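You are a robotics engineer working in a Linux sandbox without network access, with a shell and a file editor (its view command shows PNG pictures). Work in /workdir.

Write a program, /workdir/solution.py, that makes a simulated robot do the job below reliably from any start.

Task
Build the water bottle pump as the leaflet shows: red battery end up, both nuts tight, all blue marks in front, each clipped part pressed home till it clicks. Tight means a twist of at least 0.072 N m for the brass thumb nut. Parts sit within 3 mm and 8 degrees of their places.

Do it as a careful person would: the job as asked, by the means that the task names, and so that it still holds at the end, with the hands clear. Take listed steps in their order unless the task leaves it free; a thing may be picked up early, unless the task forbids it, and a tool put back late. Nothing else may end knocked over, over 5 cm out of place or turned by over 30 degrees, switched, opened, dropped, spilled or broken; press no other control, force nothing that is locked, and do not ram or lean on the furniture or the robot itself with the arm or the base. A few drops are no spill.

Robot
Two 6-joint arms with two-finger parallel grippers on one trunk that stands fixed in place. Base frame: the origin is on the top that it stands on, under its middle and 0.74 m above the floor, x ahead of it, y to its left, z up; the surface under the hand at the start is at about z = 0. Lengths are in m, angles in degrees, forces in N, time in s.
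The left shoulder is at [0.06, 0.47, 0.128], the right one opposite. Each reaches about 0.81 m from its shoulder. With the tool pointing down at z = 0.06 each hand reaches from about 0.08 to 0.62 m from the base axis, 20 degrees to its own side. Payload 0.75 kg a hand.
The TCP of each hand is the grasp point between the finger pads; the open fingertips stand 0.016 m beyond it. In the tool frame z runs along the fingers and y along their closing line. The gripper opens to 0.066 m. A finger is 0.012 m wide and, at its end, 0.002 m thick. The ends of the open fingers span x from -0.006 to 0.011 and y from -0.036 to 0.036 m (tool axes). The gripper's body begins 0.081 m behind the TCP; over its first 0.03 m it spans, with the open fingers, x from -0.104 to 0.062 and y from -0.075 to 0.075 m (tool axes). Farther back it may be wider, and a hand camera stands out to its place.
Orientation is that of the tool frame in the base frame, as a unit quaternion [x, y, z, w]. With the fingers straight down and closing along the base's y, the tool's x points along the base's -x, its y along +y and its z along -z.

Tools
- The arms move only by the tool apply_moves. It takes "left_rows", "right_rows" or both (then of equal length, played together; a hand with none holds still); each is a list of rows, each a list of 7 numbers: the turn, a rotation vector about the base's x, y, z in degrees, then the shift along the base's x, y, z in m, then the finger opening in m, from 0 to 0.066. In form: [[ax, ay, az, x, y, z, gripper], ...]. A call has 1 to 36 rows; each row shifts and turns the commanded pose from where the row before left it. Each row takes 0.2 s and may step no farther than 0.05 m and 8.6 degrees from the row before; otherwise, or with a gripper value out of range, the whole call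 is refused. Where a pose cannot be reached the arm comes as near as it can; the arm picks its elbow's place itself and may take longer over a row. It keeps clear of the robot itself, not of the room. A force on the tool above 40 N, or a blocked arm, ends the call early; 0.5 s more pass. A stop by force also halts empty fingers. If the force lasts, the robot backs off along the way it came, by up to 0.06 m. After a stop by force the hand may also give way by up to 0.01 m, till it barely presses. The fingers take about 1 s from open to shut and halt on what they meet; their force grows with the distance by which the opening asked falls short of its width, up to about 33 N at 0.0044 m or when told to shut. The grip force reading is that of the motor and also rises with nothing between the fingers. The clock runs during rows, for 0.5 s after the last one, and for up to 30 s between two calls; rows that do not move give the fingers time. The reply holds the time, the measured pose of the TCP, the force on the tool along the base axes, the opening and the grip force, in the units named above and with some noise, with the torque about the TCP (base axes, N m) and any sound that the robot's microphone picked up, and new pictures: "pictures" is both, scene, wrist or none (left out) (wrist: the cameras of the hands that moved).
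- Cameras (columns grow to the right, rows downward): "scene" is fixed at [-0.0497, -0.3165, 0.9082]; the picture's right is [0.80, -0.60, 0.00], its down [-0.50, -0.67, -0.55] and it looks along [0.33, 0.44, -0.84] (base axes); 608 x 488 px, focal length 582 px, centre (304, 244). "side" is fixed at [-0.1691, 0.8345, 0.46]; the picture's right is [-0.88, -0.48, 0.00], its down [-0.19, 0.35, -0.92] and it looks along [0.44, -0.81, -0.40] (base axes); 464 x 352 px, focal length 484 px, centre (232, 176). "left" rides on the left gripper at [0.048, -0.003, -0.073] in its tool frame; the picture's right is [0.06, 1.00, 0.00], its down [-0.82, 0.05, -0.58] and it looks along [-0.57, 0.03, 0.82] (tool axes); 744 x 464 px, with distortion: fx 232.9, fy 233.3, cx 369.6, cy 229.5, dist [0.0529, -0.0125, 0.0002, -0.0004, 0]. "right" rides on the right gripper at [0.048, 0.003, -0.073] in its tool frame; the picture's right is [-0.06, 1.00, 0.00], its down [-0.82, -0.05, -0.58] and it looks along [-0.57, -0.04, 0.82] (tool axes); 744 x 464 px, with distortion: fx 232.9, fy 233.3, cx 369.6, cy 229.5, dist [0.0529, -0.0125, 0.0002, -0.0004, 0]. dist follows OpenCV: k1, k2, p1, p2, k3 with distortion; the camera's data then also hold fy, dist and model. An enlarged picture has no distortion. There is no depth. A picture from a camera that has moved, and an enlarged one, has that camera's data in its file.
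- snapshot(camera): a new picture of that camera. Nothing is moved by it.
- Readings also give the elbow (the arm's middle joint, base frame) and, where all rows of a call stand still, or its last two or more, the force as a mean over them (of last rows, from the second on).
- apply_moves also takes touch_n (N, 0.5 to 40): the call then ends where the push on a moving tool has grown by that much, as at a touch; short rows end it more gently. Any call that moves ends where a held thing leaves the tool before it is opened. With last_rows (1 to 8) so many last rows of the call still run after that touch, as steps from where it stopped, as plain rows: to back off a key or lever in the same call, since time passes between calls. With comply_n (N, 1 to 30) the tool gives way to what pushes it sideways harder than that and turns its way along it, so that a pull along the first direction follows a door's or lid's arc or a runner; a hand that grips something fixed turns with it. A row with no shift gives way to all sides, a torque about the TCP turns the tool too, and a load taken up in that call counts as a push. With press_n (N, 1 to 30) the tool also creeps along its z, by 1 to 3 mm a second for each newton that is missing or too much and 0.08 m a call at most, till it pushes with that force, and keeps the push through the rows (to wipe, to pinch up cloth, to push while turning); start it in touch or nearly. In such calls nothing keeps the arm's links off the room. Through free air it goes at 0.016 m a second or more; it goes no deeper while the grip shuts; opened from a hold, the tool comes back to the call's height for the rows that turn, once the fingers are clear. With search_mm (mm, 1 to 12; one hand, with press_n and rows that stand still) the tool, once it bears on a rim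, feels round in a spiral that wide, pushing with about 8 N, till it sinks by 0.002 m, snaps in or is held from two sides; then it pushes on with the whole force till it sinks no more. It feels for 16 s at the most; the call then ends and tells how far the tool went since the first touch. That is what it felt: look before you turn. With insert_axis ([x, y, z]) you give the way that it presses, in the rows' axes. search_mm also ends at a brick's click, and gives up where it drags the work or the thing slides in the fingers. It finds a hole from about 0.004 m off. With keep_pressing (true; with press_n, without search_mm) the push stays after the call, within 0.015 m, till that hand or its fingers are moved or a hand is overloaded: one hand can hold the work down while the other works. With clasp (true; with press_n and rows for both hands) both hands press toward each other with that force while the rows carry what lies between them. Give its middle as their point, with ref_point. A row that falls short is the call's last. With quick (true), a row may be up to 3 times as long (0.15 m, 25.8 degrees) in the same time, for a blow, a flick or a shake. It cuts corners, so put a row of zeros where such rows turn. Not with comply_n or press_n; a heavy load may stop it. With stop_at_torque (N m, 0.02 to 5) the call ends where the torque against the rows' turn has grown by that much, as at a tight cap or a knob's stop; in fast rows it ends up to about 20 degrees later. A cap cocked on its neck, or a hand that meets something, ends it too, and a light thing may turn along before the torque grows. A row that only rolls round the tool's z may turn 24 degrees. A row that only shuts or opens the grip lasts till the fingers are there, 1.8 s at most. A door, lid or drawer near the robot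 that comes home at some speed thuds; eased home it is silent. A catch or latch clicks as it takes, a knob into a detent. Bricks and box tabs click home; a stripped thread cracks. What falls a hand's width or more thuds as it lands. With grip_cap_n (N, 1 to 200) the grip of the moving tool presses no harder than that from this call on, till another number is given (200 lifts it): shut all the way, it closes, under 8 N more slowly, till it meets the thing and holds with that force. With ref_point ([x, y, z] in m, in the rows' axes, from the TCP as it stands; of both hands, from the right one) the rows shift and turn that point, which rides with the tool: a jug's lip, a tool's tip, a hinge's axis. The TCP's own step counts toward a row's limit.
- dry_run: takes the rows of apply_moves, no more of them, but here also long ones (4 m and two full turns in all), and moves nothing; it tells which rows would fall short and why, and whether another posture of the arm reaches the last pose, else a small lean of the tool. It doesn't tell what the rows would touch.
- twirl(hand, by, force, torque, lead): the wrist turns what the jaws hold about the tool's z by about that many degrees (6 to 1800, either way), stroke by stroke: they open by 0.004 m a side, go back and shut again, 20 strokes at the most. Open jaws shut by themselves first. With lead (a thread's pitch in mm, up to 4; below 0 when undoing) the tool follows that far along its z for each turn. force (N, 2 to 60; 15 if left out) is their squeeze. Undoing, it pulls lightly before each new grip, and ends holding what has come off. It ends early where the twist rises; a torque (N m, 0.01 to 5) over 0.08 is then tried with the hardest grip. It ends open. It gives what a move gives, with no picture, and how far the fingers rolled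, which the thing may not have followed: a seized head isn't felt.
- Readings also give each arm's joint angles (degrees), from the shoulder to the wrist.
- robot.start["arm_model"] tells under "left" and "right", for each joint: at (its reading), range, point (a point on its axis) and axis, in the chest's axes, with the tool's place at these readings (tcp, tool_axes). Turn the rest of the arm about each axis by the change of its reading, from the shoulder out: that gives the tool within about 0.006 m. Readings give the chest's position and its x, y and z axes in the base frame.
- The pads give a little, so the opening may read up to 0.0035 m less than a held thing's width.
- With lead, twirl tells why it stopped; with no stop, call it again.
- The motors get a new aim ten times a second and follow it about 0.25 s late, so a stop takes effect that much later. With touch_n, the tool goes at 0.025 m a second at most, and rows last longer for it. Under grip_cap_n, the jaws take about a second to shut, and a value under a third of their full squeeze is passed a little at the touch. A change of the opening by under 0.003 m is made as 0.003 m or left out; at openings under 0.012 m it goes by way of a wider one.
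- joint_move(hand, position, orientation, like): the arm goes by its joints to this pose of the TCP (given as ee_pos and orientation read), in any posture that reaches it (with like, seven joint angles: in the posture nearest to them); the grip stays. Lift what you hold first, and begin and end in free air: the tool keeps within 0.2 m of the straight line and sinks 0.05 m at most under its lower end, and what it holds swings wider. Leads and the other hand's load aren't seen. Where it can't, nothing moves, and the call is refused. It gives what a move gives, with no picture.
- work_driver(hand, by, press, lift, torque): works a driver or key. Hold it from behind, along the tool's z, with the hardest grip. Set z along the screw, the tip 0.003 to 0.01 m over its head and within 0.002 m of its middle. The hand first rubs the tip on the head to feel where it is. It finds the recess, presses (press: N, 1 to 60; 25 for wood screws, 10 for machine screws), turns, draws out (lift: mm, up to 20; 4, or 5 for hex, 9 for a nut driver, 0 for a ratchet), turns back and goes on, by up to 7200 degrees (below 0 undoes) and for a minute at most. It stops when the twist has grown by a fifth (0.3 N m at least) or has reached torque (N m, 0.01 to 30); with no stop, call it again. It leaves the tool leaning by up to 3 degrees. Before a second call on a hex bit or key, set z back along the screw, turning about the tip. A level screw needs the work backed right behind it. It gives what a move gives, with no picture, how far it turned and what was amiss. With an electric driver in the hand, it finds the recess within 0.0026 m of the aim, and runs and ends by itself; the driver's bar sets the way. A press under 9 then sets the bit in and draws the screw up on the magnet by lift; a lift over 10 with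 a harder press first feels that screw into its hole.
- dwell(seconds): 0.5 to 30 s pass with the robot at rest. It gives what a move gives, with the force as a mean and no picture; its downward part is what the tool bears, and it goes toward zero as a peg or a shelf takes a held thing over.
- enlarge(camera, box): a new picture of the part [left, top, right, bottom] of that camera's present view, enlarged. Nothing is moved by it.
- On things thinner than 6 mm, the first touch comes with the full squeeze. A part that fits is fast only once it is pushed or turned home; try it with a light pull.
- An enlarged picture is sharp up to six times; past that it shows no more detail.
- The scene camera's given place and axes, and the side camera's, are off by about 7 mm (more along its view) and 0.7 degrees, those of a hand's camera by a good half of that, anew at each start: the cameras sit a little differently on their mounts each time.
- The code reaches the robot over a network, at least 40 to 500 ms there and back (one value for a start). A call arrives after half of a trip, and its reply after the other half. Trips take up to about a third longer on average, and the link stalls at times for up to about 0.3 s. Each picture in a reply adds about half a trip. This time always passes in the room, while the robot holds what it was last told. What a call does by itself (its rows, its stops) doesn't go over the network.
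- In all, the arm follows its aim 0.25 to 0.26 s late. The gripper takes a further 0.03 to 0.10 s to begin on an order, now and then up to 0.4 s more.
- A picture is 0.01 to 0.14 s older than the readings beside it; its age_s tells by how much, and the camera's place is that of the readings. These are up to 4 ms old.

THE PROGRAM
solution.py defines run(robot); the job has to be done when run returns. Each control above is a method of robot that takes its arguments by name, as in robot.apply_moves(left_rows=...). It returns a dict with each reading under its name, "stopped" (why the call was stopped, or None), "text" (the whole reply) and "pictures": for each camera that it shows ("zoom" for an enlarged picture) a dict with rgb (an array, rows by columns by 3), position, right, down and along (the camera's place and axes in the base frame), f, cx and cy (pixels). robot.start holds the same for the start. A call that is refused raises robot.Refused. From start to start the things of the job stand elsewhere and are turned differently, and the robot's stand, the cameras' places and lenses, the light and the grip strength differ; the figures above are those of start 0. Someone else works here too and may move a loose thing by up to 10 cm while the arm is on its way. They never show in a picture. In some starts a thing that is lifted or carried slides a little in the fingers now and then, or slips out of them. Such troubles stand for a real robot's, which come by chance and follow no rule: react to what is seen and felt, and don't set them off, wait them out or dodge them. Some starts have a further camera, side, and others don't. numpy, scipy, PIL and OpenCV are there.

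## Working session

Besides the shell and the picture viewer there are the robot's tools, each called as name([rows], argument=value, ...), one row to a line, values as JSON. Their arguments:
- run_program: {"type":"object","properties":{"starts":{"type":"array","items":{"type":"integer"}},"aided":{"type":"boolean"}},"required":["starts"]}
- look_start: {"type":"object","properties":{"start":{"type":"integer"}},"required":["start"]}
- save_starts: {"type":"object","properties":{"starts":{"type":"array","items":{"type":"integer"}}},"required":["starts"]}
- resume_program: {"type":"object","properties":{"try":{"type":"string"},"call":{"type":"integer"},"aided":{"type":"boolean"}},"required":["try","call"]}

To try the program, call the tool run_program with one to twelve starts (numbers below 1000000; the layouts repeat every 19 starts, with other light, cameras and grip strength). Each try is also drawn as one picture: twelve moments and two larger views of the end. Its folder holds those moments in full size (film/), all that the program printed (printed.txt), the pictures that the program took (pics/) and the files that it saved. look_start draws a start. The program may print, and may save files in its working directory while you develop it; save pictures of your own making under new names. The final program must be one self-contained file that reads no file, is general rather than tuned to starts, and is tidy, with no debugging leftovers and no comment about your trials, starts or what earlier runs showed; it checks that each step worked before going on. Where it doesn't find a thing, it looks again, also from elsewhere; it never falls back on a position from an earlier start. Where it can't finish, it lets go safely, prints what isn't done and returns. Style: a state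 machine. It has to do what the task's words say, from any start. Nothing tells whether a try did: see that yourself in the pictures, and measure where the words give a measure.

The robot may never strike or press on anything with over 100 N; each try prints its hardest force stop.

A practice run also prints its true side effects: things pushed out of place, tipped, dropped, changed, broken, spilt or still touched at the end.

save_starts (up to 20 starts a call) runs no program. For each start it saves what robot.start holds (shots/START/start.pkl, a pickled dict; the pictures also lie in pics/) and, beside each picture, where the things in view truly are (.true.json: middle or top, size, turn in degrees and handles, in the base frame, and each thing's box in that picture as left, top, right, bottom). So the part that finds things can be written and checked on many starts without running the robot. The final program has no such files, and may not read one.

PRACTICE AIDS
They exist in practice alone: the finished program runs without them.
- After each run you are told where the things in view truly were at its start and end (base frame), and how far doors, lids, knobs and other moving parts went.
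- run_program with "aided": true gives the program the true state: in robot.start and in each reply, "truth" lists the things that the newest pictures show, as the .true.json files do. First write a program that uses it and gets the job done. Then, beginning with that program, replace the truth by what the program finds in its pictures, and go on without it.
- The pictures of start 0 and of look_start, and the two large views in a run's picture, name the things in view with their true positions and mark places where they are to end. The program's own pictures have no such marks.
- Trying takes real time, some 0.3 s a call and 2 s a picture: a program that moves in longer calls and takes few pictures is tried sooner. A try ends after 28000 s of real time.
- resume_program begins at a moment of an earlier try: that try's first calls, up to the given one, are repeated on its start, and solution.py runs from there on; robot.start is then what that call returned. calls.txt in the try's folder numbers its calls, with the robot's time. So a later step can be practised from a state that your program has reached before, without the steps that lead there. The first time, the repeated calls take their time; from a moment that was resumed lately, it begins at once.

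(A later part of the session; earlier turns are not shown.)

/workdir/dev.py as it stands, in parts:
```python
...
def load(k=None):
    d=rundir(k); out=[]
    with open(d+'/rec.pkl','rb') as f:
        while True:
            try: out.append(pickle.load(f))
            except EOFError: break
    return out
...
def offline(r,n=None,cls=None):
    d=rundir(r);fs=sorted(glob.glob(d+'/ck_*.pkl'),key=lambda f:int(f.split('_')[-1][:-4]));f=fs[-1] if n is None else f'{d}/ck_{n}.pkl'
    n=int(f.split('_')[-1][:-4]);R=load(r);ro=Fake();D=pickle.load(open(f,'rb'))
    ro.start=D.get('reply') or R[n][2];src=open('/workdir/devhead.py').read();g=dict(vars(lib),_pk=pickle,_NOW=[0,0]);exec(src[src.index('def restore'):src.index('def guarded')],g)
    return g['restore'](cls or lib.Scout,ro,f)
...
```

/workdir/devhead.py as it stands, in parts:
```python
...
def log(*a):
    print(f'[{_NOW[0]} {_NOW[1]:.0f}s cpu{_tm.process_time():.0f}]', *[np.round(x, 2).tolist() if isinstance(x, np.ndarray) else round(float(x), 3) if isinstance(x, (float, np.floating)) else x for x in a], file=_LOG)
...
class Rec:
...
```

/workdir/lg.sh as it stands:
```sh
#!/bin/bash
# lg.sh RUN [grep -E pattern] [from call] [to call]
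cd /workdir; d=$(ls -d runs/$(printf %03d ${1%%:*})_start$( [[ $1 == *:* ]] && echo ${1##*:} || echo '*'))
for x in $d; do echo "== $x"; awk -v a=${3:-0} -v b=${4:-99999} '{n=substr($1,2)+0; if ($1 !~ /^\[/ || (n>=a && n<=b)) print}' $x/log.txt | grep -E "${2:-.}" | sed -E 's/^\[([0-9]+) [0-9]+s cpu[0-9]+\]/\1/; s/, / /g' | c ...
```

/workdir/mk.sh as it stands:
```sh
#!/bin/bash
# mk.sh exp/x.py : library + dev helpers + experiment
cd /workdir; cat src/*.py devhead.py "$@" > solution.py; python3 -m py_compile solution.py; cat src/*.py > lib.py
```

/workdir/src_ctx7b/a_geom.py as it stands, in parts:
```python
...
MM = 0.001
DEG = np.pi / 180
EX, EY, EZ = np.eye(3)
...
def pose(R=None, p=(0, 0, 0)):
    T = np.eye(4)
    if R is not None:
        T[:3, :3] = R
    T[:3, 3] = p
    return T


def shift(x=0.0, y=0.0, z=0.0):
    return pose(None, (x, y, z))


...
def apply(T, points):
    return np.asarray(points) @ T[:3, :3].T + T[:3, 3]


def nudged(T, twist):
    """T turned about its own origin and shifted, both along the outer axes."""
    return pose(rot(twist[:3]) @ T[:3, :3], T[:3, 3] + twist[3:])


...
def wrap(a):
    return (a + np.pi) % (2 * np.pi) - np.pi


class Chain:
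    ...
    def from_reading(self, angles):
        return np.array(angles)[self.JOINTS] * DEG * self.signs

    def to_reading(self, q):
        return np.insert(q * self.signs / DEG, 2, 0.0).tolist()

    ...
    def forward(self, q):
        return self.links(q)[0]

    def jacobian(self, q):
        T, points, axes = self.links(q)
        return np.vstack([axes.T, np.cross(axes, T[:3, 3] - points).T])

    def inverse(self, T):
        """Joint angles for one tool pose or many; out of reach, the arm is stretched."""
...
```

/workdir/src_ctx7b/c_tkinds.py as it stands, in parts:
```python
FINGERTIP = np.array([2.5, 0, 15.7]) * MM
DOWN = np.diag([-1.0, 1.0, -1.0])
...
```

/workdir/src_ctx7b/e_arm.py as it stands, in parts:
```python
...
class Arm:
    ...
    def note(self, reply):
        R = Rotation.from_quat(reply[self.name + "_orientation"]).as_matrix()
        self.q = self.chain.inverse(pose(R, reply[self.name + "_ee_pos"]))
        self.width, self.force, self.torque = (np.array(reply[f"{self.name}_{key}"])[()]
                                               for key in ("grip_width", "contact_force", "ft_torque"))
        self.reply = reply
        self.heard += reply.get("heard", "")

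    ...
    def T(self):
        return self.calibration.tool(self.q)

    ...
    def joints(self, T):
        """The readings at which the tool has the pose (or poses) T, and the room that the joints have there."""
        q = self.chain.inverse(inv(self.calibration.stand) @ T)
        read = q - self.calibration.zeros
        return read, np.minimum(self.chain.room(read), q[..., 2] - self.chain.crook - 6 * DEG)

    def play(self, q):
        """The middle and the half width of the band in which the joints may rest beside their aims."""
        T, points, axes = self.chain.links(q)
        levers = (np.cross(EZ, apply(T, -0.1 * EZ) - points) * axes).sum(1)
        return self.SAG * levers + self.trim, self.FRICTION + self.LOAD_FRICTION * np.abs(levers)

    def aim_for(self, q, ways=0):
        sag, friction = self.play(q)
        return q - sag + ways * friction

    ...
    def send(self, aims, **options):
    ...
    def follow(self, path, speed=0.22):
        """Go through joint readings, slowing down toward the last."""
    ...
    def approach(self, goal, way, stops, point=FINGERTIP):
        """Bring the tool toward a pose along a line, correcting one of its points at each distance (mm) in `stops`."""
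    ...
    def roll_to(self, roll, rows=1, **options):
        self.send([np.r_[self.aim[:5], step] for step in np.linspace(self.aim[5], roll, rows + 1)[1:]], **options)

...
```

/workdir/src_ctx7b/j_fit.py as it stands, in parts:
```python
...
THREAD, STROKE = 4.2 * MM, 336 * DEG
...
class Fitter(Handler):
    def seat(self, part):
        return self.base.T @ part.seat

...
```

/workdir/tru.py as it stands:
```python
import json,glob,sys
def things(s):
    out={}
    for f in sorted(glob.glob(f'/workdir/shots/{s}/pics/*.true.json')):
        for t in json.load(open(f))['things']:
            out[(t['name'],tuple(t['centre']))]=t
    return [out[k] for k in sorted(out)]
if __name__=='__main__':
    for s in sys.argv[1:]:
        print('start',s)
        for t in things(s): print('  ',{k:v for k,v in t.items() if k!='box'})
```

```bash
cd /workdir && export OMP_NUM_THREADS=1 OPENBLAS_NUM_THREADS=1 && cat > aimlog.py <<'EOF'
from dev import *
def aims(run,ck,n):
    c=offline(run,ck,lib.Job);R=load(run)
    cmd={a.name:a.chain.forward(a.aim) for a in c.arms};A={a.name:a for a in c.arms};out=[]
    for i in range(ck+1,min(ck+n,len(R))):
        name,kw,r=R[i]
        for h in cmd:
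            if name=='joint_move' and kw['hand']==h: cmd[h]=pose(Rotation.from_quat(kw['orientation']).as_matrix(),kw['position'])
            elif h+'_rows' in kw:
                for row in kw[h+'_rows']: cmd[h]=nudged(cmd[h],np.array(row[:6])*[DEG,DEG,DEG,1,1,1])
            else: continue
            a=A[h];a.note(r);a.trim*=0;aim=a.chain.inverse(cmd[h]);sag,fr=a.play(a.q)
            out.append(dict(i=i,h=h,q=a.q,aim=aim,sag=sag,fr=fr,tip=apply(a.T,FINGERTIP*EZ),F=a.force,M=a.torque,w=a.width,stop=r['stopped'],rows=len(kw.get(h+'_rows',[])),T=a.T))
            if r['stopped']: cmd[h]=a.chain.forward(a.aim_for(a.q))
    return c,out
if __name__=='__main__':
    c,out=aims(sys.argv[1],int(sys.argv[2]),int(sys.argv[3]));seat=c.seat(c.part)[:3,3]
    print('fr',out[-1]['fr']/DEG,'q',out[-1]['q']/DEG)
    for o in out: print(o['i'],o['h'][0],o['rows'],'roll %4.0f'%(o['q'][5]/DEG),'dev',wrap(o['q']-o['aim']-o['sag'])/DEG,'tip',np.round((o['tip']-seat)/MM,1),'F',o['F'],'w %.1f'%(o['w']/MM),'STOP' if o['stop'] else '')
EOF
python3 aimlog.py 26:23 561 30; python3 aimlog.py 26:28 520 17;  python3 aimlog.py 26:27 480 62 | awk '$1<509 || $1>529 || $1=="fr"'
```

```text
fr [0.31 0.82 0.52 0.2  0.17 0.25] q [ 59.92  44.36  37.96  -0.99  97.09 132.55]
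562 r 27 roll   58 dev [-0.42  0.68 -2.49  0.37  1.73 -0.52] tip [ 1.4  1.5 30.8] F [-4.9 -9.8 -3.2] w 21.5 
563 r 3 roll   58 dev [-0.14  1.92 -3.06  0.41  1.65 -0.23] tip [ 1.1  0.8 24.5] F [6.2 9.4 2.4] w 21.5 
564 r 3 roll   58 dev [-0.17  1.82 -2.49  0.39  1.42 -0.39] tip [ 0.3 -0.6 14.7] F [ 7.2 10.6  3.1] w 21.5 
565 r 2 roll   58 dev [-0.16  1.67 -2.23  0.39  1.31 -0.39] tip [ 0.  -0.6  9.2] F [ 6.4 12.1  2.1] w 21.5 
566 r 3 roll   58 dev [-0.16  1.65 -2.27  0.39  1.36 -0.4 ] tip [ 0.  -0.5  3.9] F [4.8 8.4 1.6] w 21.5 
567 r 16 roll -167 dev [-0.17  0.22  0.52 -0.16 -0.9   0.53] tip [ 1.8 -1.7  3.3] F [3.6 4.8 0.5] w 21.5 
568 r 2 roll -168 dev [-0.2  -0.15  0.03 -0.19 -0.88  0.34] tip [ 2.5 -0.7  0.4] F [4.7 9.7 4.7] w 21.5 
569 r 2 roll -168 dev [-0.36 -0.79  0.94 -0.05 -0.97  0.09] tip [ 2.2 -1.1  0.4] F [-2.6 -3.9 -1. ] w 21.5 
570 r 2 roll -168 dev [-0.33 -0.8   1.06 -0.17 -0.84  0.11] tip [ 1.4 -1.8  0.7] F [-3.3 -7.2 -3.4] w 21.5 
571 r 17 roll  167 dev [-0.31 -0.08 -0.39  0.16  0.03 -0.94] tip [0.9 0.  1.4] F [1.5 2.2 1.4] w 13.5 
572 r 17 roll -167 dev [-0.21 -0.04 -0.25 -0.08 -0.36  0.56] tip [1.4 0.9 0.2] F [1.3 2.1 3.3] w 21.5 
573 r 2 roll -168 dev [-0.22  0.35 -0.43 -0.17  0.07  0.08] tip [-0.3 -0.7  0.8] F [ 1.3  1.8 -0.7] w 21.5 
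574 r 2 roll -168 dev [-0.29  0.29 -0.19 -0.01 -0.09 -0.13] tip [-0.7 -1.   1.8] F [3.2 4.7 0. ] w 21.5 
575 r 2 roll -168 dev [-0.28  0.09  0.03  0.02 -0.27 -0.21] tip [-0.5 -0.8  2.2] F [2.2 3.4 0.3] w 21.5 
576 r 17 roll  167 dev [-0.27  0.55 -0.85  0.11  0.01 -0.81] tip [-0.   0.8  2.3] F [3.2 6.1 1.1] w 12.5 
577 r 17 roll -168 dev [-0.17  0.11  0.29 -0.03 -0.8   0.46] tip [-0.7  0.6  0.5] F [5.6 8.1 2.5] w 21.5 
578 r 2 roll -168 dev [-0.24 -0.68  0.9   0.   -0.78  0.03] tip [-0.3  1.1  2.7] F [-4.3 -6.9 -1.7] w 21.5 
579 r 17 roll  167 dev [-0.32 -0.16 -0.03  0.01 -0.31 -0.57] tip [0.9 1.6 2.5] F [-0.2 -1.   0.5] w 13.5 
580 r 17 roll -167 dev [-0.26  0.15 -0.24 -0.   -0.47  0.55] tip [1.1 2.9 0.6] F [5.  8.5 4.4] w 21.5 
581 r 2 roll -168 dev [-0.23  0.51  0.02  0.09 -0.59 -0.02] tip [-0.   1.7  0.6] F [5.8 9.8 1.5] w 21.5 
582 r 2 roll -168 dev [-0.24  0.49  0.48  0.2  -0.68 -0.  ] tip [-0.9  0.3  1.1] F [3.  5.1 0.1] w 21.5 
583 r 2 roll -168 dev [-0.18  0.37  0.4   0.15 -0.74 -0.11] tip [-0.8  0.5  3.3] F [5.  8.4 0.9] w 21.5 
584 r 17 roll  167 dev [ 0.07  0.01 -0.35  0.21  0.02 -0.54] tip [-3.3  1.4 10.7] F [ 0.3  0.8 -0.2] w 12.5 
585 r 17 roll -167 dev [ 0.    0.03  0.33 -0.06 -0.59  0.78] tip [-1.8  0.7  6.9] F [2.9 4.4 1. ] w 21.5 
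586 r 2 roll -168 dev [-0.06  0.21 -0.31 -0.1  -0.39  0.24] tip [-1.2  1.7  6.9] F [3.1 7.1 3.7] w 21.5 
587 r 2 roll -168 dev [-0.06  0.11 -0.19 -0.   -0.48  0.26] tip [-1.2  1.7  6.9] F [4.1 6.2 2.5] w 21.5 
588 r 2 roll -168 dev [ 0.03  0.11 -0.25 -0.08 -0.5   0.18] tip [-1.2  1.8  6.9] F [4.1 8.6 4. ] w 21.5 
589 r 17 roll  133 dev [ -0.     0.22  -0.52   0.55   0.23 -35.48] tip [-3.9  1.2  7.3] F [3.2 6.1 1.9] w 0.0 STOP
590 r 1 roll  133 dev [ 0.04  0.   -0.   -0.13 -0.1   0.03] tip [-3.7  1.5  7.3] F [3.  5.2 1.5] w 22.1 
fr [0.31 0.81 0.52 0.2  0.17 0.25] q [ 60.18  41.9   43.39  -2.04  92.6  166.72]
521 r 21 roll   60 dev [-0.44  0.85 -2.47  0.56  1.22 -0.87] tip [ 0.7  4.3 29.1] F [-5.  -9.5 -3. ] w 21.6 
522 r 3 roll   60 dev [ 0.01  2.29 -2.74  0.47  1.08 -0.32] tip [ 0.4  3.  19.2] F [ 6.2 10.9  2.2] w 21.6 
523 r 2 roll   60 dev [-0.17  1.07 -1.1   0.42  0.18 -0.81] tip [ 2.6  1.2 12.7] F [4.7 9.2 1.6] w 21.6 
524 r 2 roll   60 dev [-0.23  1.46 -1.31  0.41  0.25 -0.87] tip [ 0.7 -2.  11.6] F [5.  9.4 1. ] w 21.6 
525 r 3 roll   60 dev [-0.31  1.2  -0.86  0.41  0.06 -0.96] tip [ 0.6 -2.4  3.4] F [4.9 6.1 0.7] w 21.6 
526 r 16 roll -168 dev [-0.21  0.58  0.33 -0.28 -1.28 -0.15] tip [ 2.7 -2.2  3.2] F [5.8 9.9 1.3] w 21.6 
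527 r 2 roll -168 dev [-0.18 -0.    0.44 -0.39 -1.17 -0.28] tip [ 2.8 -0.3 -0.1] F [3.  4.2 1.2] w 21.6 
528 r 2 roll -168 dev [-0.23 -0.14  0.75 -0.46 -1.43 -0.33] tip [ 2.8 -0.3 -0.2] F [3.7 4.5 0.6] w 21.6 
529 r 2 roll -168 dev [-0.24 -0.04  0.76 -0.55 -1.48 -0.34] tip [ 2.6 -0.3 -0.3] F [1.7 1.2 0.6] w 21.6 
530 r 17 roll  166 dev [-0.31 -0.23  0.28 -0.06 -1.12 -1.57] tip [1.7 0.5 4.2] F [0.2 0.  2.4] w 13.2 
531 r 17 roll -168 dev [-0.27  0.29  0.16 -0.25 -1.01 -0.2 ] tip [ 1.9  0.2 -0.3] F [5.  9.4 3.1] w 21.3 
532 r 2 roll -168 dev [-0.27  0.78  0.02 -0.32 -0.86 -0.45] tip [ 0.6 -1.7  0.6] F [5.7 9.4 0.5] w 21.3 
533 r 2 roll -169 dev [-0.26  0.82 -0.07 -0.25 -0.72 -0.6 ] tip [-0.4 -1.6  1. ] F [4.6 7.9 0.4] w 21.3 
534 r 2 roll -169 dev [-0.3   0.74 -0.43 -0.13 -0.52 -0.65] tip [-0.  -1.   3.4] F [4.2 6.  1.3] w 21.3 
535 r 17 roll  166 dev [-0.29  0.14  0.56 -0.04 -1.15 -1.53] tip [-0.8 -1.5  4. ] F [2.6 4.3 1. ] w 2.4 
536 r 1 roll  167 dev [-0.28  0.2   0.18  0.04 -0.62 -1.28] tip [-1.6 -2.   5.4] F [-2.3 -3.9 -2.5] w 21.6 
fr [0.31 0.69 0.52 0.2  0.17 0.25] q [-49.66  18.94  81.39  -0.25  76.98 167.36]
481 r 36 roll   -3 dev [ 0.32 -0.07 -0.85 -0.24  0.57  0.04] tip [ -56.9 -596.6  122.1] F [ 1.1  0.3 -0.2] w 66.1 
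482 l 15 roll  -50 dev [ 0.1  -0.03 -0.76  0.07  0.81  0.04] tip [ 0.9  0.5 34.2] F [-2.7  3.9 -1.7] w 21.3 
483 l 3 roll  -50 dev [ 0.05  0.1  -1.31  0.03  0.83 -0.12] tip [ 0.9 -0.6 25.9] F [ 2.1 -1.3  2.1] w 21.3 
484 l 3 roll  -50 dev [-0.01  0.02 -1.3   0.13  0.83 -0.31] tip [ 0.2 -0.1 16.7] F [ 1.1 -1.5  0.5] w 21.3 
485 l 3 roll  -50 dev [ 0.1  -0.21 -1.34 -0.03  0.91 -0.18] tip [ 0.1  0.1 10.7] F [ 0.6 -0.9  1.6] w 21.3 
486 l 3 roll  -50 dev [ 0.01 -0.46 -0.92  0.07  0.68 -0.29] tip [-0.6  1.   2.1] F [ 1.6 -0.6  1.1] w 21.3 
487 l 8 roll -168 dev [-0.18 -0.58 -0.61 -0.29  0.52  0.5 ] tip [-3.3 -0.1  1.5] F [-2.   0.8  5.8] w 22.1 
488 l 2 roll -168 dev [-0.17 -0.76  0.32 -0.3   0.12  0.4 ] tip [-3.  -0.5  2. ] F [-4.3  3.9 -1.7] w 21.8 
489 l 2 roll -168 dev [-0.27 -0.58  0.03 -0.29  0.23  0.3 ] tip [-2.3 -1.7  2.7] F [-5.   5.3 -1.1] w 21.8 
490 l 2 roll -168 dev [-0.31 -0.48 -0.09 -0.33  0.36  0.26] tip [-2.  -1.9  3.3] F [-3.7  3.7 -1.3] w 21.8 
491 l 17 roll  168 dev [-0.02 -0.47 -0.27 -0.35  0.63 -0.42] tip [-0.3 -0.4  4.1] F [-1.3  1.7  4.8] w 12.6 
492 l 17 roll -167 dev [-0.08 -0.43 -0.44 -0.22  0.34  0.72] tip [ 0.9 -1.9  4.6] F [-2.1  2.3  0.1] w 21.6 
493 l 2 roll -168 dev [-0.2   0.53 -0.93 -0.25  0.34  0.35] tip [-0.4 -0.4  3.8] F [ 3.9 -4.2  1.3] w 21.6 
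494 l 17 roll  167 dev [-0.11  0.39 -0.31 -0.14 -0.07 -0.67] tip [-0.4  1.5  1.7] F [ 0.9 -2.3  0.1] w 13.4 
495 l 17 roll -167 dev [-0.17  0.16 -0.15 -0.14 -0.03  0.5 ] tip [-1.3  1.9  2.7] F [ 0.2 -0.3  0.1] w 21.3 
496 l 2 roll -168 dev [-0.18 -0.66  0.   -0.17  0.37  0.08] tip [-0.3  0.7  4.2] F [-4.3  5.4 -0.9] w 21.3 
497 l 17 roll  167 dev [-0.15 -0.32 -0.5  -0.14  0.4  -0.79] tip [ 1.3 -0.8  4.1] F [ 1.8 -1.   6.6] w 12.6 
498 l 17 roll -167 dev [-0.13 -0.38 -0.28 -0.13 -0.1   0.56] tip [ 1.9 -1.4  3.5] F [ 1.8 -0.8  0.7] w 21.6 
499 l 2 roll -168 dev [-0.18 -0.6   0.08 -0.09  0.02  0.09] tip [ 1.4 -0.9  3.5] F [-2.6  3.9 -0.7] w 21.6 
500 l 2 roll -168 dev [-0.09  0.19 -0.53 -0.17  0.06  0.19] tip [0.7 0.2 1.7] F [ 2.8 -3.1  1.5] w 21.6 
501 l 2 roll -168 dev [-0.14  0.27 -0.51 -0.1   0.11  0.13] tip [0.3 0.6 1.7] F [ 2.9 -2.5  0.1] w 21.6 
502 l 17 roll  -65 dev [ -0.11   0.27  -0.54  -0.1    0.13 126.55] tip [0.5 0.7 1.8] F [0.9 0.1 1.9] w 13.4 STOP
503 l 2 roll  -66 dev [ 0.15 -0.1   0.06 -0.16  0.01 -0.41] tip [0.7 1.3 2.2] F [-0.5  0.3  0.8] w 21.3 
504 l 2 roll  -66 dev [ 0.17 -0.45  0.69 -0.26 -0.22 -0.61] tip [0.6 1.5 3. ] F [-3.3  4.4  0.1] w 21.3 
505 l 2 roll  -66 dev [ 0.17 -0.36  0.37 -0.26  0.01 -0.62] tip [1.  0.8 3.9] F [-3.6  4.6 -1.7] w 21.3 
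506 l 1 roll  -66 dev [ 0.12 -0.25  0.16 -0.13  0.3  -0.56] tip [1.  1.  4.1] F [-3.6  4.   0. ] w 13.4 
507 l 1 roll  -63 dev [ 0.02 -0.31  0.25  0.03  0.15 -1.3 ] tip [0.9 0.8 4.1] F [-0.9  0.   0.8] w 13.4 
508 l 1 roll  -60 dev [ 0.06 -0.28  0.21 -0.01  0.17 -1.31] tip [1.1 0.8 4.1] F [-3.3  2.3 -0.2] w 13.4 
530 l 1 roll   17 dev [-0.25 -0.33  0.31  0.42 -0.28 -1.82] tip [ 1.2 -0.7  4. ] F [-1.7  0.5  1.3] w 13.4 
531 l 17 roll -168 dev [ 0.05 -0.16  0.05 -0.44 -0.41  0.15] tip [ 1.7 -2.5  3.9] F [ 1.4 -1.4  0. ] w 21.3 
532 l 2 roll -168 dev [ 0.19 -0.32  0.41 -0.44 -0.61 -0.12] tip [ 1.9 -2.6  3.9] F [-0.7 -0.4 -0.3] w 21.3 
533 l 2 roll -168 dev [ 0.15  0.52  0.13 -0.37 -0.65 -0.17] tip [-0.6  0.6  2.2] F [ 3.3 -4.7  0. ] w 21.3 
534 l 2 roll -168 dev [ 0.18  0.22 -0.01 -0.37 -0.58 -0.14] tip [ 0.2 -0.1  2.1] F [ 2.1 -2.9  0.3] w 21.3 
535 l 17 roll  166 dev [ 0.2  -0.04  0.52 -0.24 -1.11 -1.61] tip [0.4 0.7 1.5] F [ 4.2 -4.7  2.3] w 13.4 
536 l 17 roll -167 dev [-1.69 -0.26  0.4  -1.83  0.44  0.57] tip [-19.2  -7.7   4. ] F [-9.2 -0.5  1. ] w 20.2 
537 l 3 roll -168 dev [-1.11 -0.74  1.06 -1.72  0.17  0.37] tip [-19.4  -9.    3. ] F [-7.6  3.6  1. ] w 20.4 
538 l 3 roll -168 dev [-1.72 -0.87  1.24 -1.68  0.11 -0.25] tip [-19.1  -9.3   3.1] F [-11.5   5.2  -0.5] w 20.2 
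539 l 3 roll -168 dev [-2.26 -0.93  1.35 -1.8   0.14 -0.36] tip [-18.7  -9.5   3.3] F [-13.2   5.4   1. ] w 20.2 
540 l 17 roll  167 dev [ 0.45 -0.57  0.38 -0.21 -0.71 -1.14] tip [7.4 1.  5.3] F [ 0.8 -0.5 -0.2] w 0.0 
541 l 1 roll  167 dev [ 1.32 -0.72  0.3  -0.11 -0.67 -0.66] tip [13.1  5.4  6.8] F [2.3 0.9 2.9] w 21.6 
```

```bash
cd /workdir && export OMP_NUM_THREADS=1 OPENBLAS_NUM_THREADS=1 && python3 - <<'EOF'
from aimlog import *
for run,ck,n in(('26:23',526,64),):
    c,out=aims(run,ck,n);R=load(run);A={a.name:a for a in c.arms}
    for o in out:
        a=A[o['h']];tau=a.chain.jacobian(o['q']).T@np.r_[o['M'],o['F']]
        dev=wrap(o['q']-o['aim']-o['sag']);res=dev-tau/a.STIFFNESS
        rd_=a.chain.from_reading(R[o['i']][2][o['h']+'_joint angles'])
        print(o['i'],o['h'][0],o['rows'],'roll %4.0f'%(o['q'][5]/DEG),'tau/K',np.round(tau/a.STIFFNESS/DEG,1),'res',np.round(res/DEG,1),'cart',np.round(a.chain.jacobian(o['q'])@res/U6,1),'q-read',np.round((o['q']-rd_)/DEG,1)[1:5])
EOF
```

```text
527 r 21 roll -120 tau/K [-0.  -0.2 -0.2 -0.1 -0.1  0.1] res [ 0.3 -0.4 -0.6 -0.2  0.2  0.2] cart [ 0.7 -0.5  0.1  0.   3.8  6.2] q-read [ 0.  -0.   0.1 -0.1]
528 r 3 roll -120 tau/K [ 0.  -0.2 -0.2  0.1 -0.1  0. ] res [ 0.  -0.4 -0.6 -0.4  0.   0.2] cart [ 0.7 -0.7 -0.   2.6  3.1  5.9] q-read [ 0.1 -0.1  0.1 -0. ]
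530 r 3 roll -120 tau/K [-0.  -0.2 -0.2 -0.2 -0.1 -0. ] res [ 0.  -0.3 -0.7 -0.2  0.2  0.2] cart [ 0.7 -0.5 -0.1  1.8  3.7  5.9] q-read [ 0.  -0.   0.1  0. ]
531 r 3 roll -120 tau/K [ 0.1 -0.1 -0.1  0.2 -0.   0. ] res [-0.1 -0.4 -0.8 -0.5  0.1  0.1] cart [ 0.8 -0.9  0.1  3.8  3.7  7.1] q-read [ 0.  -0.   0.1  0. ]
532 r 3 roll -120 tau/K [ 0.  -0.2 -0.2 -0.  -0.2 -0.1] res [-0.  -0.5 -0.6 -0.3  0.3  0.2] cart [ 0.6 -0.6 -0.1  2.3  2.8  6.5] q-read [-0.  -0.   0.1  0. ]
533 r 2 roll -120 tau/K [-0.  -0.2 -0.2 -0.1 -0.3 -0. ] res [ 0.  -0.4 -0.6 -0.1  0.4  0. ] cart [ 0.5 -0.3 -0.   1.2  2.6  5.7] q-read [ 0.1 -0.   0.2 -0. ]
534 r 2 roll -120 tau/K [-0.  -0.  -0.   0.1 -0.1  0.1] res [ 0.1  0.1 -0.2 -0.5 -0.   0.2] cart [-0.  -0.4  0.1  1.2  0.9  0.2] q-read [-0.1  0.  -0.   0. ]
535 r 4 roll -120 tau/K [ 0.   0.2  0.1  0.2 -0.   0. ] res [ 0.1  0.4  0.2 -0.6 -0.3  0.4] cart [-0.5 -0.4 -0.1  1.  -1.1 -4.2] q-read [-0.  -0.   0.1  0. ]
537 r 36 roll  146 tau/K [-0.1  0.3  0.5 -0.2  1.6 -0.2] res [-0.1 -1.  -0.1  0.6 -1.7 -0.4] cart [ 2.6 -0.9  0.5  1.3  5.   9.5] q-read [0. 0. 0. 0.]
538 r 4 roll  146 tau/K [ 0.   0.2  0.4  0.1  1.7 -0.2] res [-0.3 -0.7 -0.5  0.2 -1.6 -0.4] cart [ 2.6 -1.3  0.1  5.2  4.3 10.1] q-read [ 0.   0.1 -0.  -0.1]
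539 r 3 roll  146 tau/K [ 0.1  0.  -0.1  0.3 -0.5 -0. ] res [-0.1  0.7 -1.1  0.   0.8 -0.2] cart [-0.3  0.2  0.1  0.7 -0.  -1.5] q-read [ 0.1  0.  -0.   0. ]
540 l 19 roll   66 tau/K [-0.  -0.  -0.  -0.2  0.  -0. ] res [ 0.  -0.2 -0.1  0.3 -0.2 -0.2] cart [ 0.1 -0.4  0.2  1.   0.6  1.4] q-read [-0.   0.   0.1 -0.1]
542 l 8 roll   84 tau/K [-0.3  0.   0.2  0.5  0.7 -0.1] res [ 0.3 -0.7  0.4 -0.8 -1.1 -0. ] cart [-1.  -0.5  1.3  2.8 -0.6  5.2] q-read [ 0.   0.1 -0.  -0. ]
545 r 3 roll  148 tau/K [-0.1 -0.2 -0.3 -0.3 -0.7 -0.1] res [ 0.1  0.3 -0.8  0.3  0.9 -0.4] cart [-0.1  0.5  0.5 -2.   0.1  1.6] q-read [-0.  -0.1 -0.1  0. ]
546 r 2 roll  148 tau/K [ 0.  -0.2 -0.3  0.1 -0.9 -0. ] res [-0.3  0.4 -0.5  0.   0.9 -0.4] cart [-0.7  0.4  0.1  1.5 -2.8 -1.5] q-read [-0. -0. -0.  0.]
547 r 2 roll  148 tau/K [ 0.1 -0.2 -0.3  0.3 -1.1 -0. ] res [-0.3  0.5 -0.1 -0.2  0.9 -0.4] cart [-1.3  0.5  0.   1.9 -4.4 -4.7] q-read [-0.   0.  -0.1  0. ]
548 r 3 roll  148 tau/K [-0.   0.1  0.3 -0.   1.3 -0.1] res [-0.2 -0.7 -0.2  0.1 -1.4 -0.2] cart [ 2.1 -1.1  0.1  3.8  3.7  7.8] q-read [ 0.1 -0.2 -0.1  0.1]
549 r 2 roll  148 tau/K [-0.  -0.2 -0.3 -0.1 -1.  -0. ] res [-0.1  0.3 -0.6  0.2  1.  -0.3] cart [-0.5  0.5  0.3 -0.6 -1.7  0.2] q-read [ 0.  -0.1 -0.1  0.1]
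550 r 2 roll  148 tau/K [ 0.  -0.2 -0.4  0.1 -1.3 -0.1] res [-0.2  0.5  0.2  0.   1.  -0.3] cart [-1.4  0.9  0.1 -0.5 -4.2 -5.5] q-read [-0.1  0.1 -0.1 -0. ]
551 r 2 roll  148 tau/K [-0.1 -0.3 -0.5 -0.2 -1.8 -0.1] res [-0.1  0.8  0.2  0.2  1.5 -0.3] cart [-2.1  1.4  0.2 -2.7 -5.1 -8.4] q-read [-0.   0.  -0.1 -0. ]
552 r 2 roll  148 tau/K [-0.1 -0.4 -0.5 -0.1 -1.5 -0.1] res [-0.1  0.8 -0.4  0.2  1.8 -0.2] cart [-1.8  1.3  0.1 -2.6 -4.3 -5.9] q-read [ 0.  -0.1  0.  -0. ]
553 r 3 roll  148 tau/K [-0.1 -0.6 -0.6 -0.2 -1.4 -0.1] res [-0.   0.7 -0.3  0.1  1.6 -0.3] cart [-1.7  1.1  0.2 -2.2 -4.2 -4.7] q-read [ 0.  -0.  -0.2  0. ]
554 r 2 roll  148 tau/K [-0.1  0.2  0.5 -0.1  1.5 -0.1] res [-0.1 -0.4 -0.8  0.2 -1.3 -0.3] cart [ 2.2 -1.   0.2  3.7  5.3  7.7] q-read [-0.1  0.3 -0.  -0.2]
555 r 4 roll  148 tau/K [-0.   0.2  0.4  0.   1.7  0. ] res [-0.1 -0.5 -1.   0.1 -1.2 -0.2] cart [ 2.3 -1.3  0.1  4.   4.8  9.6] q-read [ 0.1 -0.  -0.1  0.1]
556 l 20 roll    0 tau/K [-0.1  0.  -0.1 -0.5 -0.2  0.1] res [-0.   0.1 -0.2  0.3  0.4  0.3] cart [ 0.3  0.3 -0.3 -0.4  1.1  0.6] q-read [-0.  0.  0.  0.]
557 r 36 roll  -72 tau/K [-0.2 -0.1 -0.1 -1.   0.2  0.1] res [-0.  -0.2 -0.6  1.   0.   0.2] cart [ 1.3  0.1 -0.6 -0.3  1.7  1.8] q-read [-0.  -0.1  0.1 -0. ]
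558 r 17 roll -118 tau/K [-0.  -0.  -0.1 -0.1 -0.   0.1] res [-0.6 -0.4 -0.  -0.4 -0.6 -0.1] cart [ 0.3  0.1  0.1  3.  -0.   2.7] q-read [-0.  -0.   0.1 -0. ]
560 r 35 roll -124 tau/K [-0.  -0.2 -0.1  0.7 -0.1  0.1] res [ 0.3 -0.7 -0.5 -1.2 -0.1 -0.2] cart [-0.3 -1.7  0.6 -0.4 -0.1  4.9] q-read [ 0.1 -0.1  0.1  0.1]
562 r 27 roll   58 tau/K [-0.1  0.2  0.4 -0.2  1.6 -0.2] res [-0.3  0.4 -2.9  0.5  0.1 -0.3] cart [ 2.3 -0.8  0.2  3.8  4.7 10.4] q-read [-0.  -0.  -0.1 -0.1]
563 r 3 roll   58 tau/K [-0.1 -0.2 -0.4 -0.2 -1.6 -0. ] res [-0.   2.1 -2.7  0.6  3.3 -0.2] cart [-2.   1.9  0.3 -3.8 -3.  -6.5] q-read [-0.1  0.2 -0.  -0.2]
564 r 3 roll   58 tau/K [-0.1 -0.2 -0.5 -0.3 -1.9 -0.1] res [-0.   2.1 -2.   0.7  3.3 -0.3] cart [-2.6  2.4  0.4 -5.  -3.9 -9.7] q-read [ 0.  -0.1 -0.  -0. ]
565 r 2 roll   58 tau/K [ 0.2 -0.2 -0.5  0.3 -2.1 -0.1] res [-0.3  1.8 -1.7  0.1  3.4 -0.3] cart [-3.   1.9 -0.1 -1.1 -7.2 -8.8] q-read [ 0.1 -0.2 -0.   0.1]
566 r 3 roll   58 tau/K [ 0.  -0.1 -0.4  0.  -1.4 -0. ] res [-0.2  1.8 -1.9  0.4  2.8 -0.4] cart [-2.1  1.7  0.2 -1.5 -4.  -7.4] q-read [ 0.1 -0.1 -0.   0.1]
567 r 16 roll -167 tau/K [-0.1 -0.1 -0.2 -0.3 -1.   0.1] res [-0.   0.3  0.8  0.1  0.1  0.4] cart [-0.9  0.6 -0.4 -1.3 -1.9 -6.6] q-read [ 0.  -0.1  0.   0.1]
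568 r 2 roll -168 tau/K [ 0.2 -0.4 -0.6  0.5 -1.6  0.1] res [-0.4  0.3  0.6 -0.6  0.7  0.2] cart [-1.8  0.3 -0.7  2.9 -6.9 -6.2] q-read [-0. -0.  0.  0.]
569 r 2 roll -168 tau/K [0.  0.1 0.2 0.2 0.7 0.1] res [-0.4 -0.9  0.7 -0.2 -1.7  0. ] cart [ 1.4 -1.1 -0.4  5.7  0.6  4.7] q-read [ 0.1 -0.2  0.1  0.2]
570 r 2 roll -168 tau/K [-0.2  0.3  0.4 -0.3  1.2 -0.1] res [-0.2 -1.1  0.6  0.2 -2.   0.2] cart [ 2.2 -1.1 -0.2  3.3  3.9  7.6] q-read [ 0.  -0.1  0.   0.1]
571 r 17 roll  167 tau/K [ 0.  -0.1 -0.1 -0.1 -0.3 -0.3] res [-0.3  0.  -0.3  0.3  0.3 -0.7] cart [ 0.1  0.3  0.4  1.6 -1.4  1.1] q-read [ 0.  0. -0.  0.]
572 r 17 roll -167 tau/K [-0.  -0.3 -0.3 -0.1 -0.4  0.3] res [-0.2  0.3  0.  -0.   0.1  0.3] cart [-0.3  0.2 -0.5  1.4 -1.1 -3. ] q-read [ 0.1 -0.1  0.   0. ]
573 r 2 roll -168 tau/K [-0.1  0.1 -0.  -0.1 -0.3  0.1] res [-0.2  0.3 -0.4 -0.   0.3 -0.1] cart [-0.2  0.1 -0.1  1.4 -0.8 -0.4] q-read [ 0.2 -0.2 -0.1  0.1]
574 r 2 roll -168 tau/K [-0.1  0.  -0.2 -0.3 -0.8  0.1] res [-0.2  0.3 -0.   0.3  0.7 -0.2] cart [-0.7  0.7  0.  -0.3 -2.7 -2.6] q-read [ 0.1 -0.   0.1  0.1]
575 r 2 roll -168 tau/K [-0.  -0.  -0.1 -0.2 -0.6  0.1] res [-0.2  0.1  0.2  0.2  0.3 -0.4] cart [-0.4  0.5  0.1  0.5 -2.1 -1.9] q-read [-0.1  0.3  0.1 -0.1]
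576 r 17 roll  167 tau/K [ 0.1 -0.1 -0.3  0.2 -1.1 -0.1] res [-0.4  0.7 -0.6 -0.1  1.1 -0.8] cart [-1.1  0.6  0.4  2.  -3.8 -3.6] q-read [ 0.1 -0.1 -0.1  0.1]
577 r 17 roll -168 tau/K [-0.2 -0.2 -0.5 -0.4 -1.5  0.2] res [-0.   0.3  0.7  0.4  0.7  0.3] cart [-1.3  1.2 -0.2 -3.4 -3.2 -7.3] q-read [-0.1  0.  -0.   0. ]
578 r 2 roll -168 tau/K [0.  0.1 0.3 0.1 1.2 0.1] res [-0.3 -0.8  0.6 -0.1 -2.  -0.1] cart [ 1.9 -1.3 -0.1  5.2  3.   5.2] q-read [ 0.1 -0.3 -0.   0.2]
579 r 17 roll  167 tau/K [-0.  -0.1  0.  -0.1  0.1 -0.2] res [-0.3 -0.1 -0.   0.1 -0.5 -0.4] cart [ 0.6 -0.2  0.1  2.7  0.3  1.2] q-read [ 0.  -0.1 -0.1  0. ]
580 r 17 roll -167 tau/K [-0.  -0.4 -0.6 -0.2 -1.5  0.2] res [-0.2  0.6  0.3  0.2  1.   0.4] cart [-1.5  1.2 -0.6 -0.9 -4.5 -7.2] q-read [ 0.1 -0.2 -0.   0.1]
581 r 2 roll -168 tau/K [-0.  -0.1 -0.4 -0.1 -1.7  0.1] res [-0.2  0.6  0.5  0.2  1.1 -0.1] cart [-1.8  1.3 -0.1 -1.3 -5.2 -8.5] q-read [ 0.2 -0.4 -0.   0.2]
582 r 2 roll -168 tau/K [-0.   0.  -0.2 -0.1 -0.9  0.1] res [-0.2  0.5  0.7  0.3  0.2 -0.1] cart [-1.   0.9 -0.1 -0.2 -2.9 -8.2] q-read [ 0.  -0.1  0.1  0.2]
583 r 2 roll -168 tau/K [-0.  -0.1 -0.3 -0.  -1.4  0.1] res [-0.2  0.4  0.7  0.2  0.7 -0.2] cart [-1.5  1.1  0.1 -1.5 -4.4 -8.1] q-read [0.  0.  0.  0.1]
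584 r 17 roll  167 tau/K [ 0.1  0.  -0.   0.1 -0.2 -0.1] res [ 0.   0.  -0.3  0.2  0.2 -0.4] cart [ 0.1  0.1  0.4 -0.6  0.4  1.6] q-read [ 0.2 -0.3 -0.   0.2]
585 r 17 roll -167 tau/K [-0.1 -0.1 -0.2 -0.1 -0.8  0.1] res [0.1 0.1 0.5 0.  0.2 0.7] cart [-0.7  0.4 -0.7 -1.6 -1.5 -3.9] q-read [-0.1  0.2  0.  -0.1]
586 r 2 roll -168 tau/K [ 0.2 -0.3 -0.4  0.4 -1.2 -0.1] res [-0.3  0.6  0.1 -0.5  0.8  0.3] cart [-1.5  0.3 -0.7  2.2 -4.7 -6. ] q-read [ 0.  -0.1 -0.   0.1]
587 r 2 roll -168 tau/K [-0.1 -0.2 -0.4 -0.2 -1.1  0. ] res [0.  0.3 0.2 0.2 0.7 0.3] cart [-0.9  0.8 -0.2 -2.1 -1.9 -4.4] q-read [ 0.  -0.1  0.1  0. ]
588 r 2 roll -168 tau/K [ 0.2 -0.4 -0.5  0.3 -1.4 -0. ] res [-0.2  0.5  0.3 -0.4  0.9  0.2] cart [-1.6  0.5 -0.4  0.5 -4.7 -5.9] q-read [-0.1  0.   0.  -0. ]
589 r 17 roll  133 tau/K [ 0.1 -0.2 -0.3  0.2 -1.  -0. ] res [ -0.1   0.4  -0.2   0.3   1.3 -35.5] cart [-1.7  1.  35.4 -2.2 -3.1 -2.6] q-read [ 0.2 -0.2  0.   0.2]
```

```bash
cd /workdir && cat > exp/rolltest.py <<'EOF'
@guarded
def run(robot):
    robot=Rec(robot);a=Arm(robot,'right')
    def st(tag):
        sag,fr=a.play(a.q);log('%-10s'%tag,'roll %4.0f'%(a.q[5]/DEG),wrap(a.q-a.aim-sag+a.trim)/DEG,np.round((apply(a.T,FINGERTIP*EZ)-apply(G,FINGERTIP*EZ))/MM,1),a.force,a.torque)
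    G=shift(.345,0,.143)@pose(DOWN)
    G=shift(.43,-.062,.138)@pose(DOWN)
    a.opening=.0215
    a.follow([a.joints(shift(z=.03)@G)[0]]);st('travel')
    a.approach(G,-EZ,[20,14,8,0]);st('appr')
    a.send([a.aim]*6);st('still6')
    a.send([a.aim]*6);st('still6')
    for k in range(2):
        a.roll_to(-STROKE/2);st('unroll')
        a.send([a.aim]*4);st('still4')
        a.roll_to(STROKE/2);st('roll')
        a.send([a.aim]*4);st('still4')
    for r in (84,0,-84,-168,-84,0,84,168):
        a.roll_to(r*DEG);st('quarter')
    a.roll_to(-STROKE/2,rows=36);st('slow un')
    a.roll_to(STROKE/2,rows=36);st('slow roll')
    a.roll_to(-STROKE/2);st('unroll')
    a.roll_to(STROKE/2,stop_at_torque=.3);st('roll stop')
    a.roll_to(-STROKE/2,stop_at_torque=.3);st('unroll stop')
    T=a.chain.forward(a.aim);jm=lambda aim:a.note(robot.joint_move(hand='right',position=a.chain.forward(aim)[:3,3].tolist(),like=a.chain.to_reading(aim),orientation=Rotation.from_matrix(a.chain.forward(aim)[:3,:3]).as_quat().tolist()))
    for r in (-168,168,-168,168):
        a.aim=np.r_[a.aim[:5],r*DEG];jm(a.aim);st('jm')
EOF
./mk.sh exp/rolltest.py; python3 - <<'EOF'
from tru import things
for s in (0,1,2):
    print(s,[(t['name'].split()[-1],[round(x,2) for x in t['centre']]) for t in things(s) if abs(t['centre'][0]-.43)<.12 and abs(t['centre'][1]+.06)<.13])
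EOF
```

```text
0 [('shell', [0.44, -0.04, 0.04]), ('ring', [0.33, -0.16, 0.01]), ('lid', [0.31, -0.07, 0.02])]
1 [('shell', [0.45, 0.05, 0.04]), ('lid', [0.32, -0.05, 0.02]), ('spout', [0.47, -0.12, 0.01])]
2 [('shell', [0.45, -0.02, 0.04]), ('ring', [0.35, -0.18, 0.01]), ('lid', [0.32, -0.05, 0.02]), ('spout', [0.47, -0.12, 0.01])]
```

run_program(starts=[1])

```text
start 1: the program ran to its end; ended at 86 s after 33 calls; force stops 0; side effects: none; picture: runs/027_start1/film.png
truly, at the start (base frame, m): red valve middle [0.258, 0.033, 0.017], turned 173.0 degrees; blue battery middle [0.3, 0.205, 0.042], turned 109.0 degrees; white spacer middle [0.31, 0.25, 0.043], turned -90.0 degrees; white spacer middle [0.31, 0.31, 0.043], turned -90.0 degrees; green circuit board middle [0.395, 0.25, 0.027], turned -90.0 degrees; blue lamp ring middle [0.354, -0.236, 0.009], turned 103.0 degrees; pump head middle [0.203, 0.235, 0.02], turned -34.0 degrees; pump motor middle [0.422, 0.345, 0.021], turned -33.0 degrees; brass thumb nut middle [0.269, -0.051, 0.014], turned 146.0 degrees; brass thumb nut middle [0.256, -0.093, 0.014], turned -54.0 degrees; black pump shell middle [0.453, 0.046, 0.038], turned 82.0 degrees; grey pump lid middle [0.32, -0.05, 0.022], turned -90.0 degrees; silver key middle [0.279, -0.147, 0.017], turned -37.0 degrees; steel spout middle [0.465, -0.122, 0.013], turned -98.0 degrees; pump base middle [0.345, 0.085, 0.067], turned -90.0 degrees; pump parts board middle [0.325, 0.085, 0.026], turned -90.0 degrees
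truly, at the end (base frame, m): red valve middle [0.258, 0.033, 0.017], turned 173.0 degrees; blue battery middle [0.3, 0.205, 0.042], turned 109.0 degrees; white spacer middle [0.31, 0.25, 0.043], turned -90.0 degrees; white spacer middle [0.31, 0.31, 0.043], turned -90.0 degrees; green circuit board middle [0.395, 0.25, 0.027], turned -90.0 degrees; blue lamp ring middle [0.354, -0.236, 0.009], turned 103.0 degrees; pump head middle [0.203, 0.235, 0.02], turned -34.0 degrees; pump motor middle [0.422, 0.345, 0.021], turned -33.0 degrees; brass thumb nut middle [0.269, -0.051, 0.014], turned 146.0 degrees; brass thumb nut middle [0.256, -0.093, 0.014], turned -54.0 degrees; black pump shell middle [0.453, 0.046, 0.038], turned 82.0 degrees; grey pump lid middle [0.32, -0.05, 0.022], turned -90.0 degrees; silver key middle [0.279, -0.147, 0.017], turned -37.0 degrees; steel spout middle [0.465, -0.122, 0.013], turned -98.0 degrees; pump base middle [0.345, 0.085, 0.067], turned -90.0 degrees; bottle pump leaflet middle [0.619, 0.02, 0.133], turned -90.0 degrees
```

```bash
cd /workdir && W=200 ./lg.sh 27 | grep -v ">"
```

```text
== runs/027_start1
2 travel     roll   48 [0.49 -0.53 0.07 0.02 0.16 0.15] [-0.0 1.6 29.4] [-7.2 -8.2 -2.5] [-0.05 0.0 -0.08]
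3   approach 20.0 [-0.76 0.9 2.81] [-0.34 0.23 0.23] [7.5 8.2 2.4]
4   approach 14.0 [-1.09 0.46 -2.28] [-0.46 0.34 0.23] [5.0 6.7 0.8]
5   approach 8.0 [-0.76 0.9 0.81] [-0.34 0.23 0.23] [8.2 8.7 2.1]
6   approach 0.0 [0.21 0.76 -0.68] [-0.46 0.34 0.23] [8.7 9.7 2.2]
6 appr       roll   48 [0.16 1.13 -1.22 0.15 0.5 -0.16] [0.2 0.8 -0.7] [8.7 9.7 2.2] [0.0 0.02 0.0]
7 still6     roll   48 [0.16 1.1 -1.16 0.15 0.47 -0.17] [0.2 0.7 -0.7] [7.9 9.7 2.4] [-0.07 0.03 0.0]
8 still6     roll   48 [0.16 1.1 -1.16 0.15 0.47 -0.17] [0.2 0.7 -0.7] [8.3 10.3 2.9] [-0.05 0.05 -0.02]
9 unroll     roll -167 [0.18 0.75 -0.41 0.11 0.49 0.59] [-1.4 -1.0 -1.1] [-3.9 -2.5 -2.2] [0.03 -0.04 -0.05]
10 still4     roll -168 [0.16 0.83 -0.64 0.16 0.74 0.23] [-1.6 -1.1 -0.7] [-2.9 -3.1 -3.1] [0.06 -0.05 -0.09]
11 roll       roll  168 [0.14 0.48 -0.19 -0.03 -0.02 -0.44] [0.1 -0.6 0.3] [1.2 0.7 -1.2] [0.03 0.0 0.08]
12 still4     roll  168 [0.18 0.41 0.15 -0.06 -0.4 -0.31] [0.2 -0.2 -0.8] [3.4 3.6 0.4] [0.0 -0.04 0.06]
13 unroll     roll -168 [0.16 0.55 0.02 -0.01 0.06 0.45] [-0.7 -1.2 -1.4] [-0.8 -1.3 -2.6] [0.03 -0.08 -0.12]
14 still4     roll -168 [0.16 0.43 0.24 -0.01 -0.04 0.31] [-0.9 -1.4 -1.4] [-2.1 -2.3 -2.7] [0.03 -0.06 -0.09]
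15 roll       roll  168 [0.16 0.47 -0.54 0.16 0.16 -0.24] [-0.3 0.2 2.2] [0.4 2.7 0.2] [0.03 -0.03 0.07]
16 still4     roll  168 [0.18 0.48 -0.57 0.05 0.21 -0.14] [-0.2 0.0 2.2] [0.4 1.0 -0.6] [0.08 -0.01 0.05]
17 quarter    roll   85 [0.18 0.55 -0.67 0.06 0.28 0.85] [-0.2 0.1 2.1] [4.1 4.4 1.1] [-0.07 0.03 -0.08]
18 quarter    roll    0 [0.18 0.51 -0.19 -0.08 0.02 0.46] [-0.1 -0.7 0.0] [3.5 5.2 0.9] [-0.08 0.03 -0.05]
19 quarter    roll  -83 [0.16 0.52 -0.22 -0.05 -0.05 0.76] [0.2 -0.4 0.1] [7.0 7.9 2.6] [-0.06 0.04 -0.06]
20 quarter    roll -167 [0.15 0.55 0.02 0.03 -0.11 0.81] [-0.4 -0.7 -1.5] [1.8 3.5 -0.9] [0.03 -0.08 -0.05]
21 quarter    roll  -85 [0.19 0.38 0.08 -0.17 0.11 -0.87] [-0.8 -1.6 -0.1] [-1.5 -0.3 -2.1] [0.01 0.05 0.08]
22 quarter    roll   -1 [0.16 0.47 -0.44 0.01 0.52 -0.73] [-1.0 -1.4 1.7] [-4.7 -5.1 -3.3] [0.07 -0.04 0.07]
23 quarter    roll   83 [0.17 0.39 -0.16 0.17 0.23 -0.97] [-1.3 -0.7 1.0] [1.9 2.8 0.4] [-0.04 -0.01 0.04]
24 quarter    roll  167 [0.17 0.64 -0.96 -0.1 0.74 -0.69] [-0.2 -1.1 2.8] [-4.6 -4.7 -2.5] [0.06 0.0 0.05]
25 slow un    roll -167 [0.18 0.56 -0.55 0.08 0.3 0.7] [-0.6 -0.2 1.4] [3.5 4.5 1.6] [-0.05 0.03 -0.04]
26 slow roll  roll  168 [0.19 0.46 -0.54 0.05 0.21 -0.38] [-0.3 0.0 2.3] [5.2 6.2 1.5] [-0.03 0.03 0.08]
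27 unroll     roll -167 [0.15 0.56 -0.41 0.13 0.25 0.58] [-0.7 -0.4 0.6] [-2.1 -1.1 -1.4] [0.05 -0.04 -0.07]
28 roll stop  roll  167 [0.17 0.45 -0.21 -0.03 0.03 -0.72] [-0.2 -0.5 0.7] [2.5 2.2 0.8] [-0.03 0.04 0.08]
29 unroll stop roll -167 [0.19 0.49 -0.17 -0.18 0.01 0.82] [0.1 -0.9 0.1] [5.5 5.9 1.3] [0.02 0.02 -0.08]
30 jm         roll -167 [0.16 0.25 0.27 -0.14 -0.35 0.54] [0.2 -0.9 0.1] [3.5 4.9 -0.2] [0.01 0.01 -0.08]
31 jm         roll  168 [0.16 0.49 -0.33 0.05 -0.03 -0.41] [0.1 0.0 0.9] [4.0 4.5 0.2] [-0.05 0.01 0.05]
32 jm         roll -168 [0.17 0.48 -0.19 0.09 0.28 0.34] [-1.2 -1.0 0.3] [1.7 3.1 0.5] [-0.08 0.05 -0.04]
33 jm         roll  168 [0.18 0.48 -0.16 -0.03 0.32 -0.25] [-1.1 -1.4 0.2] [2.1 1.5 0.2] [-0.08 0.04 0.07]
```

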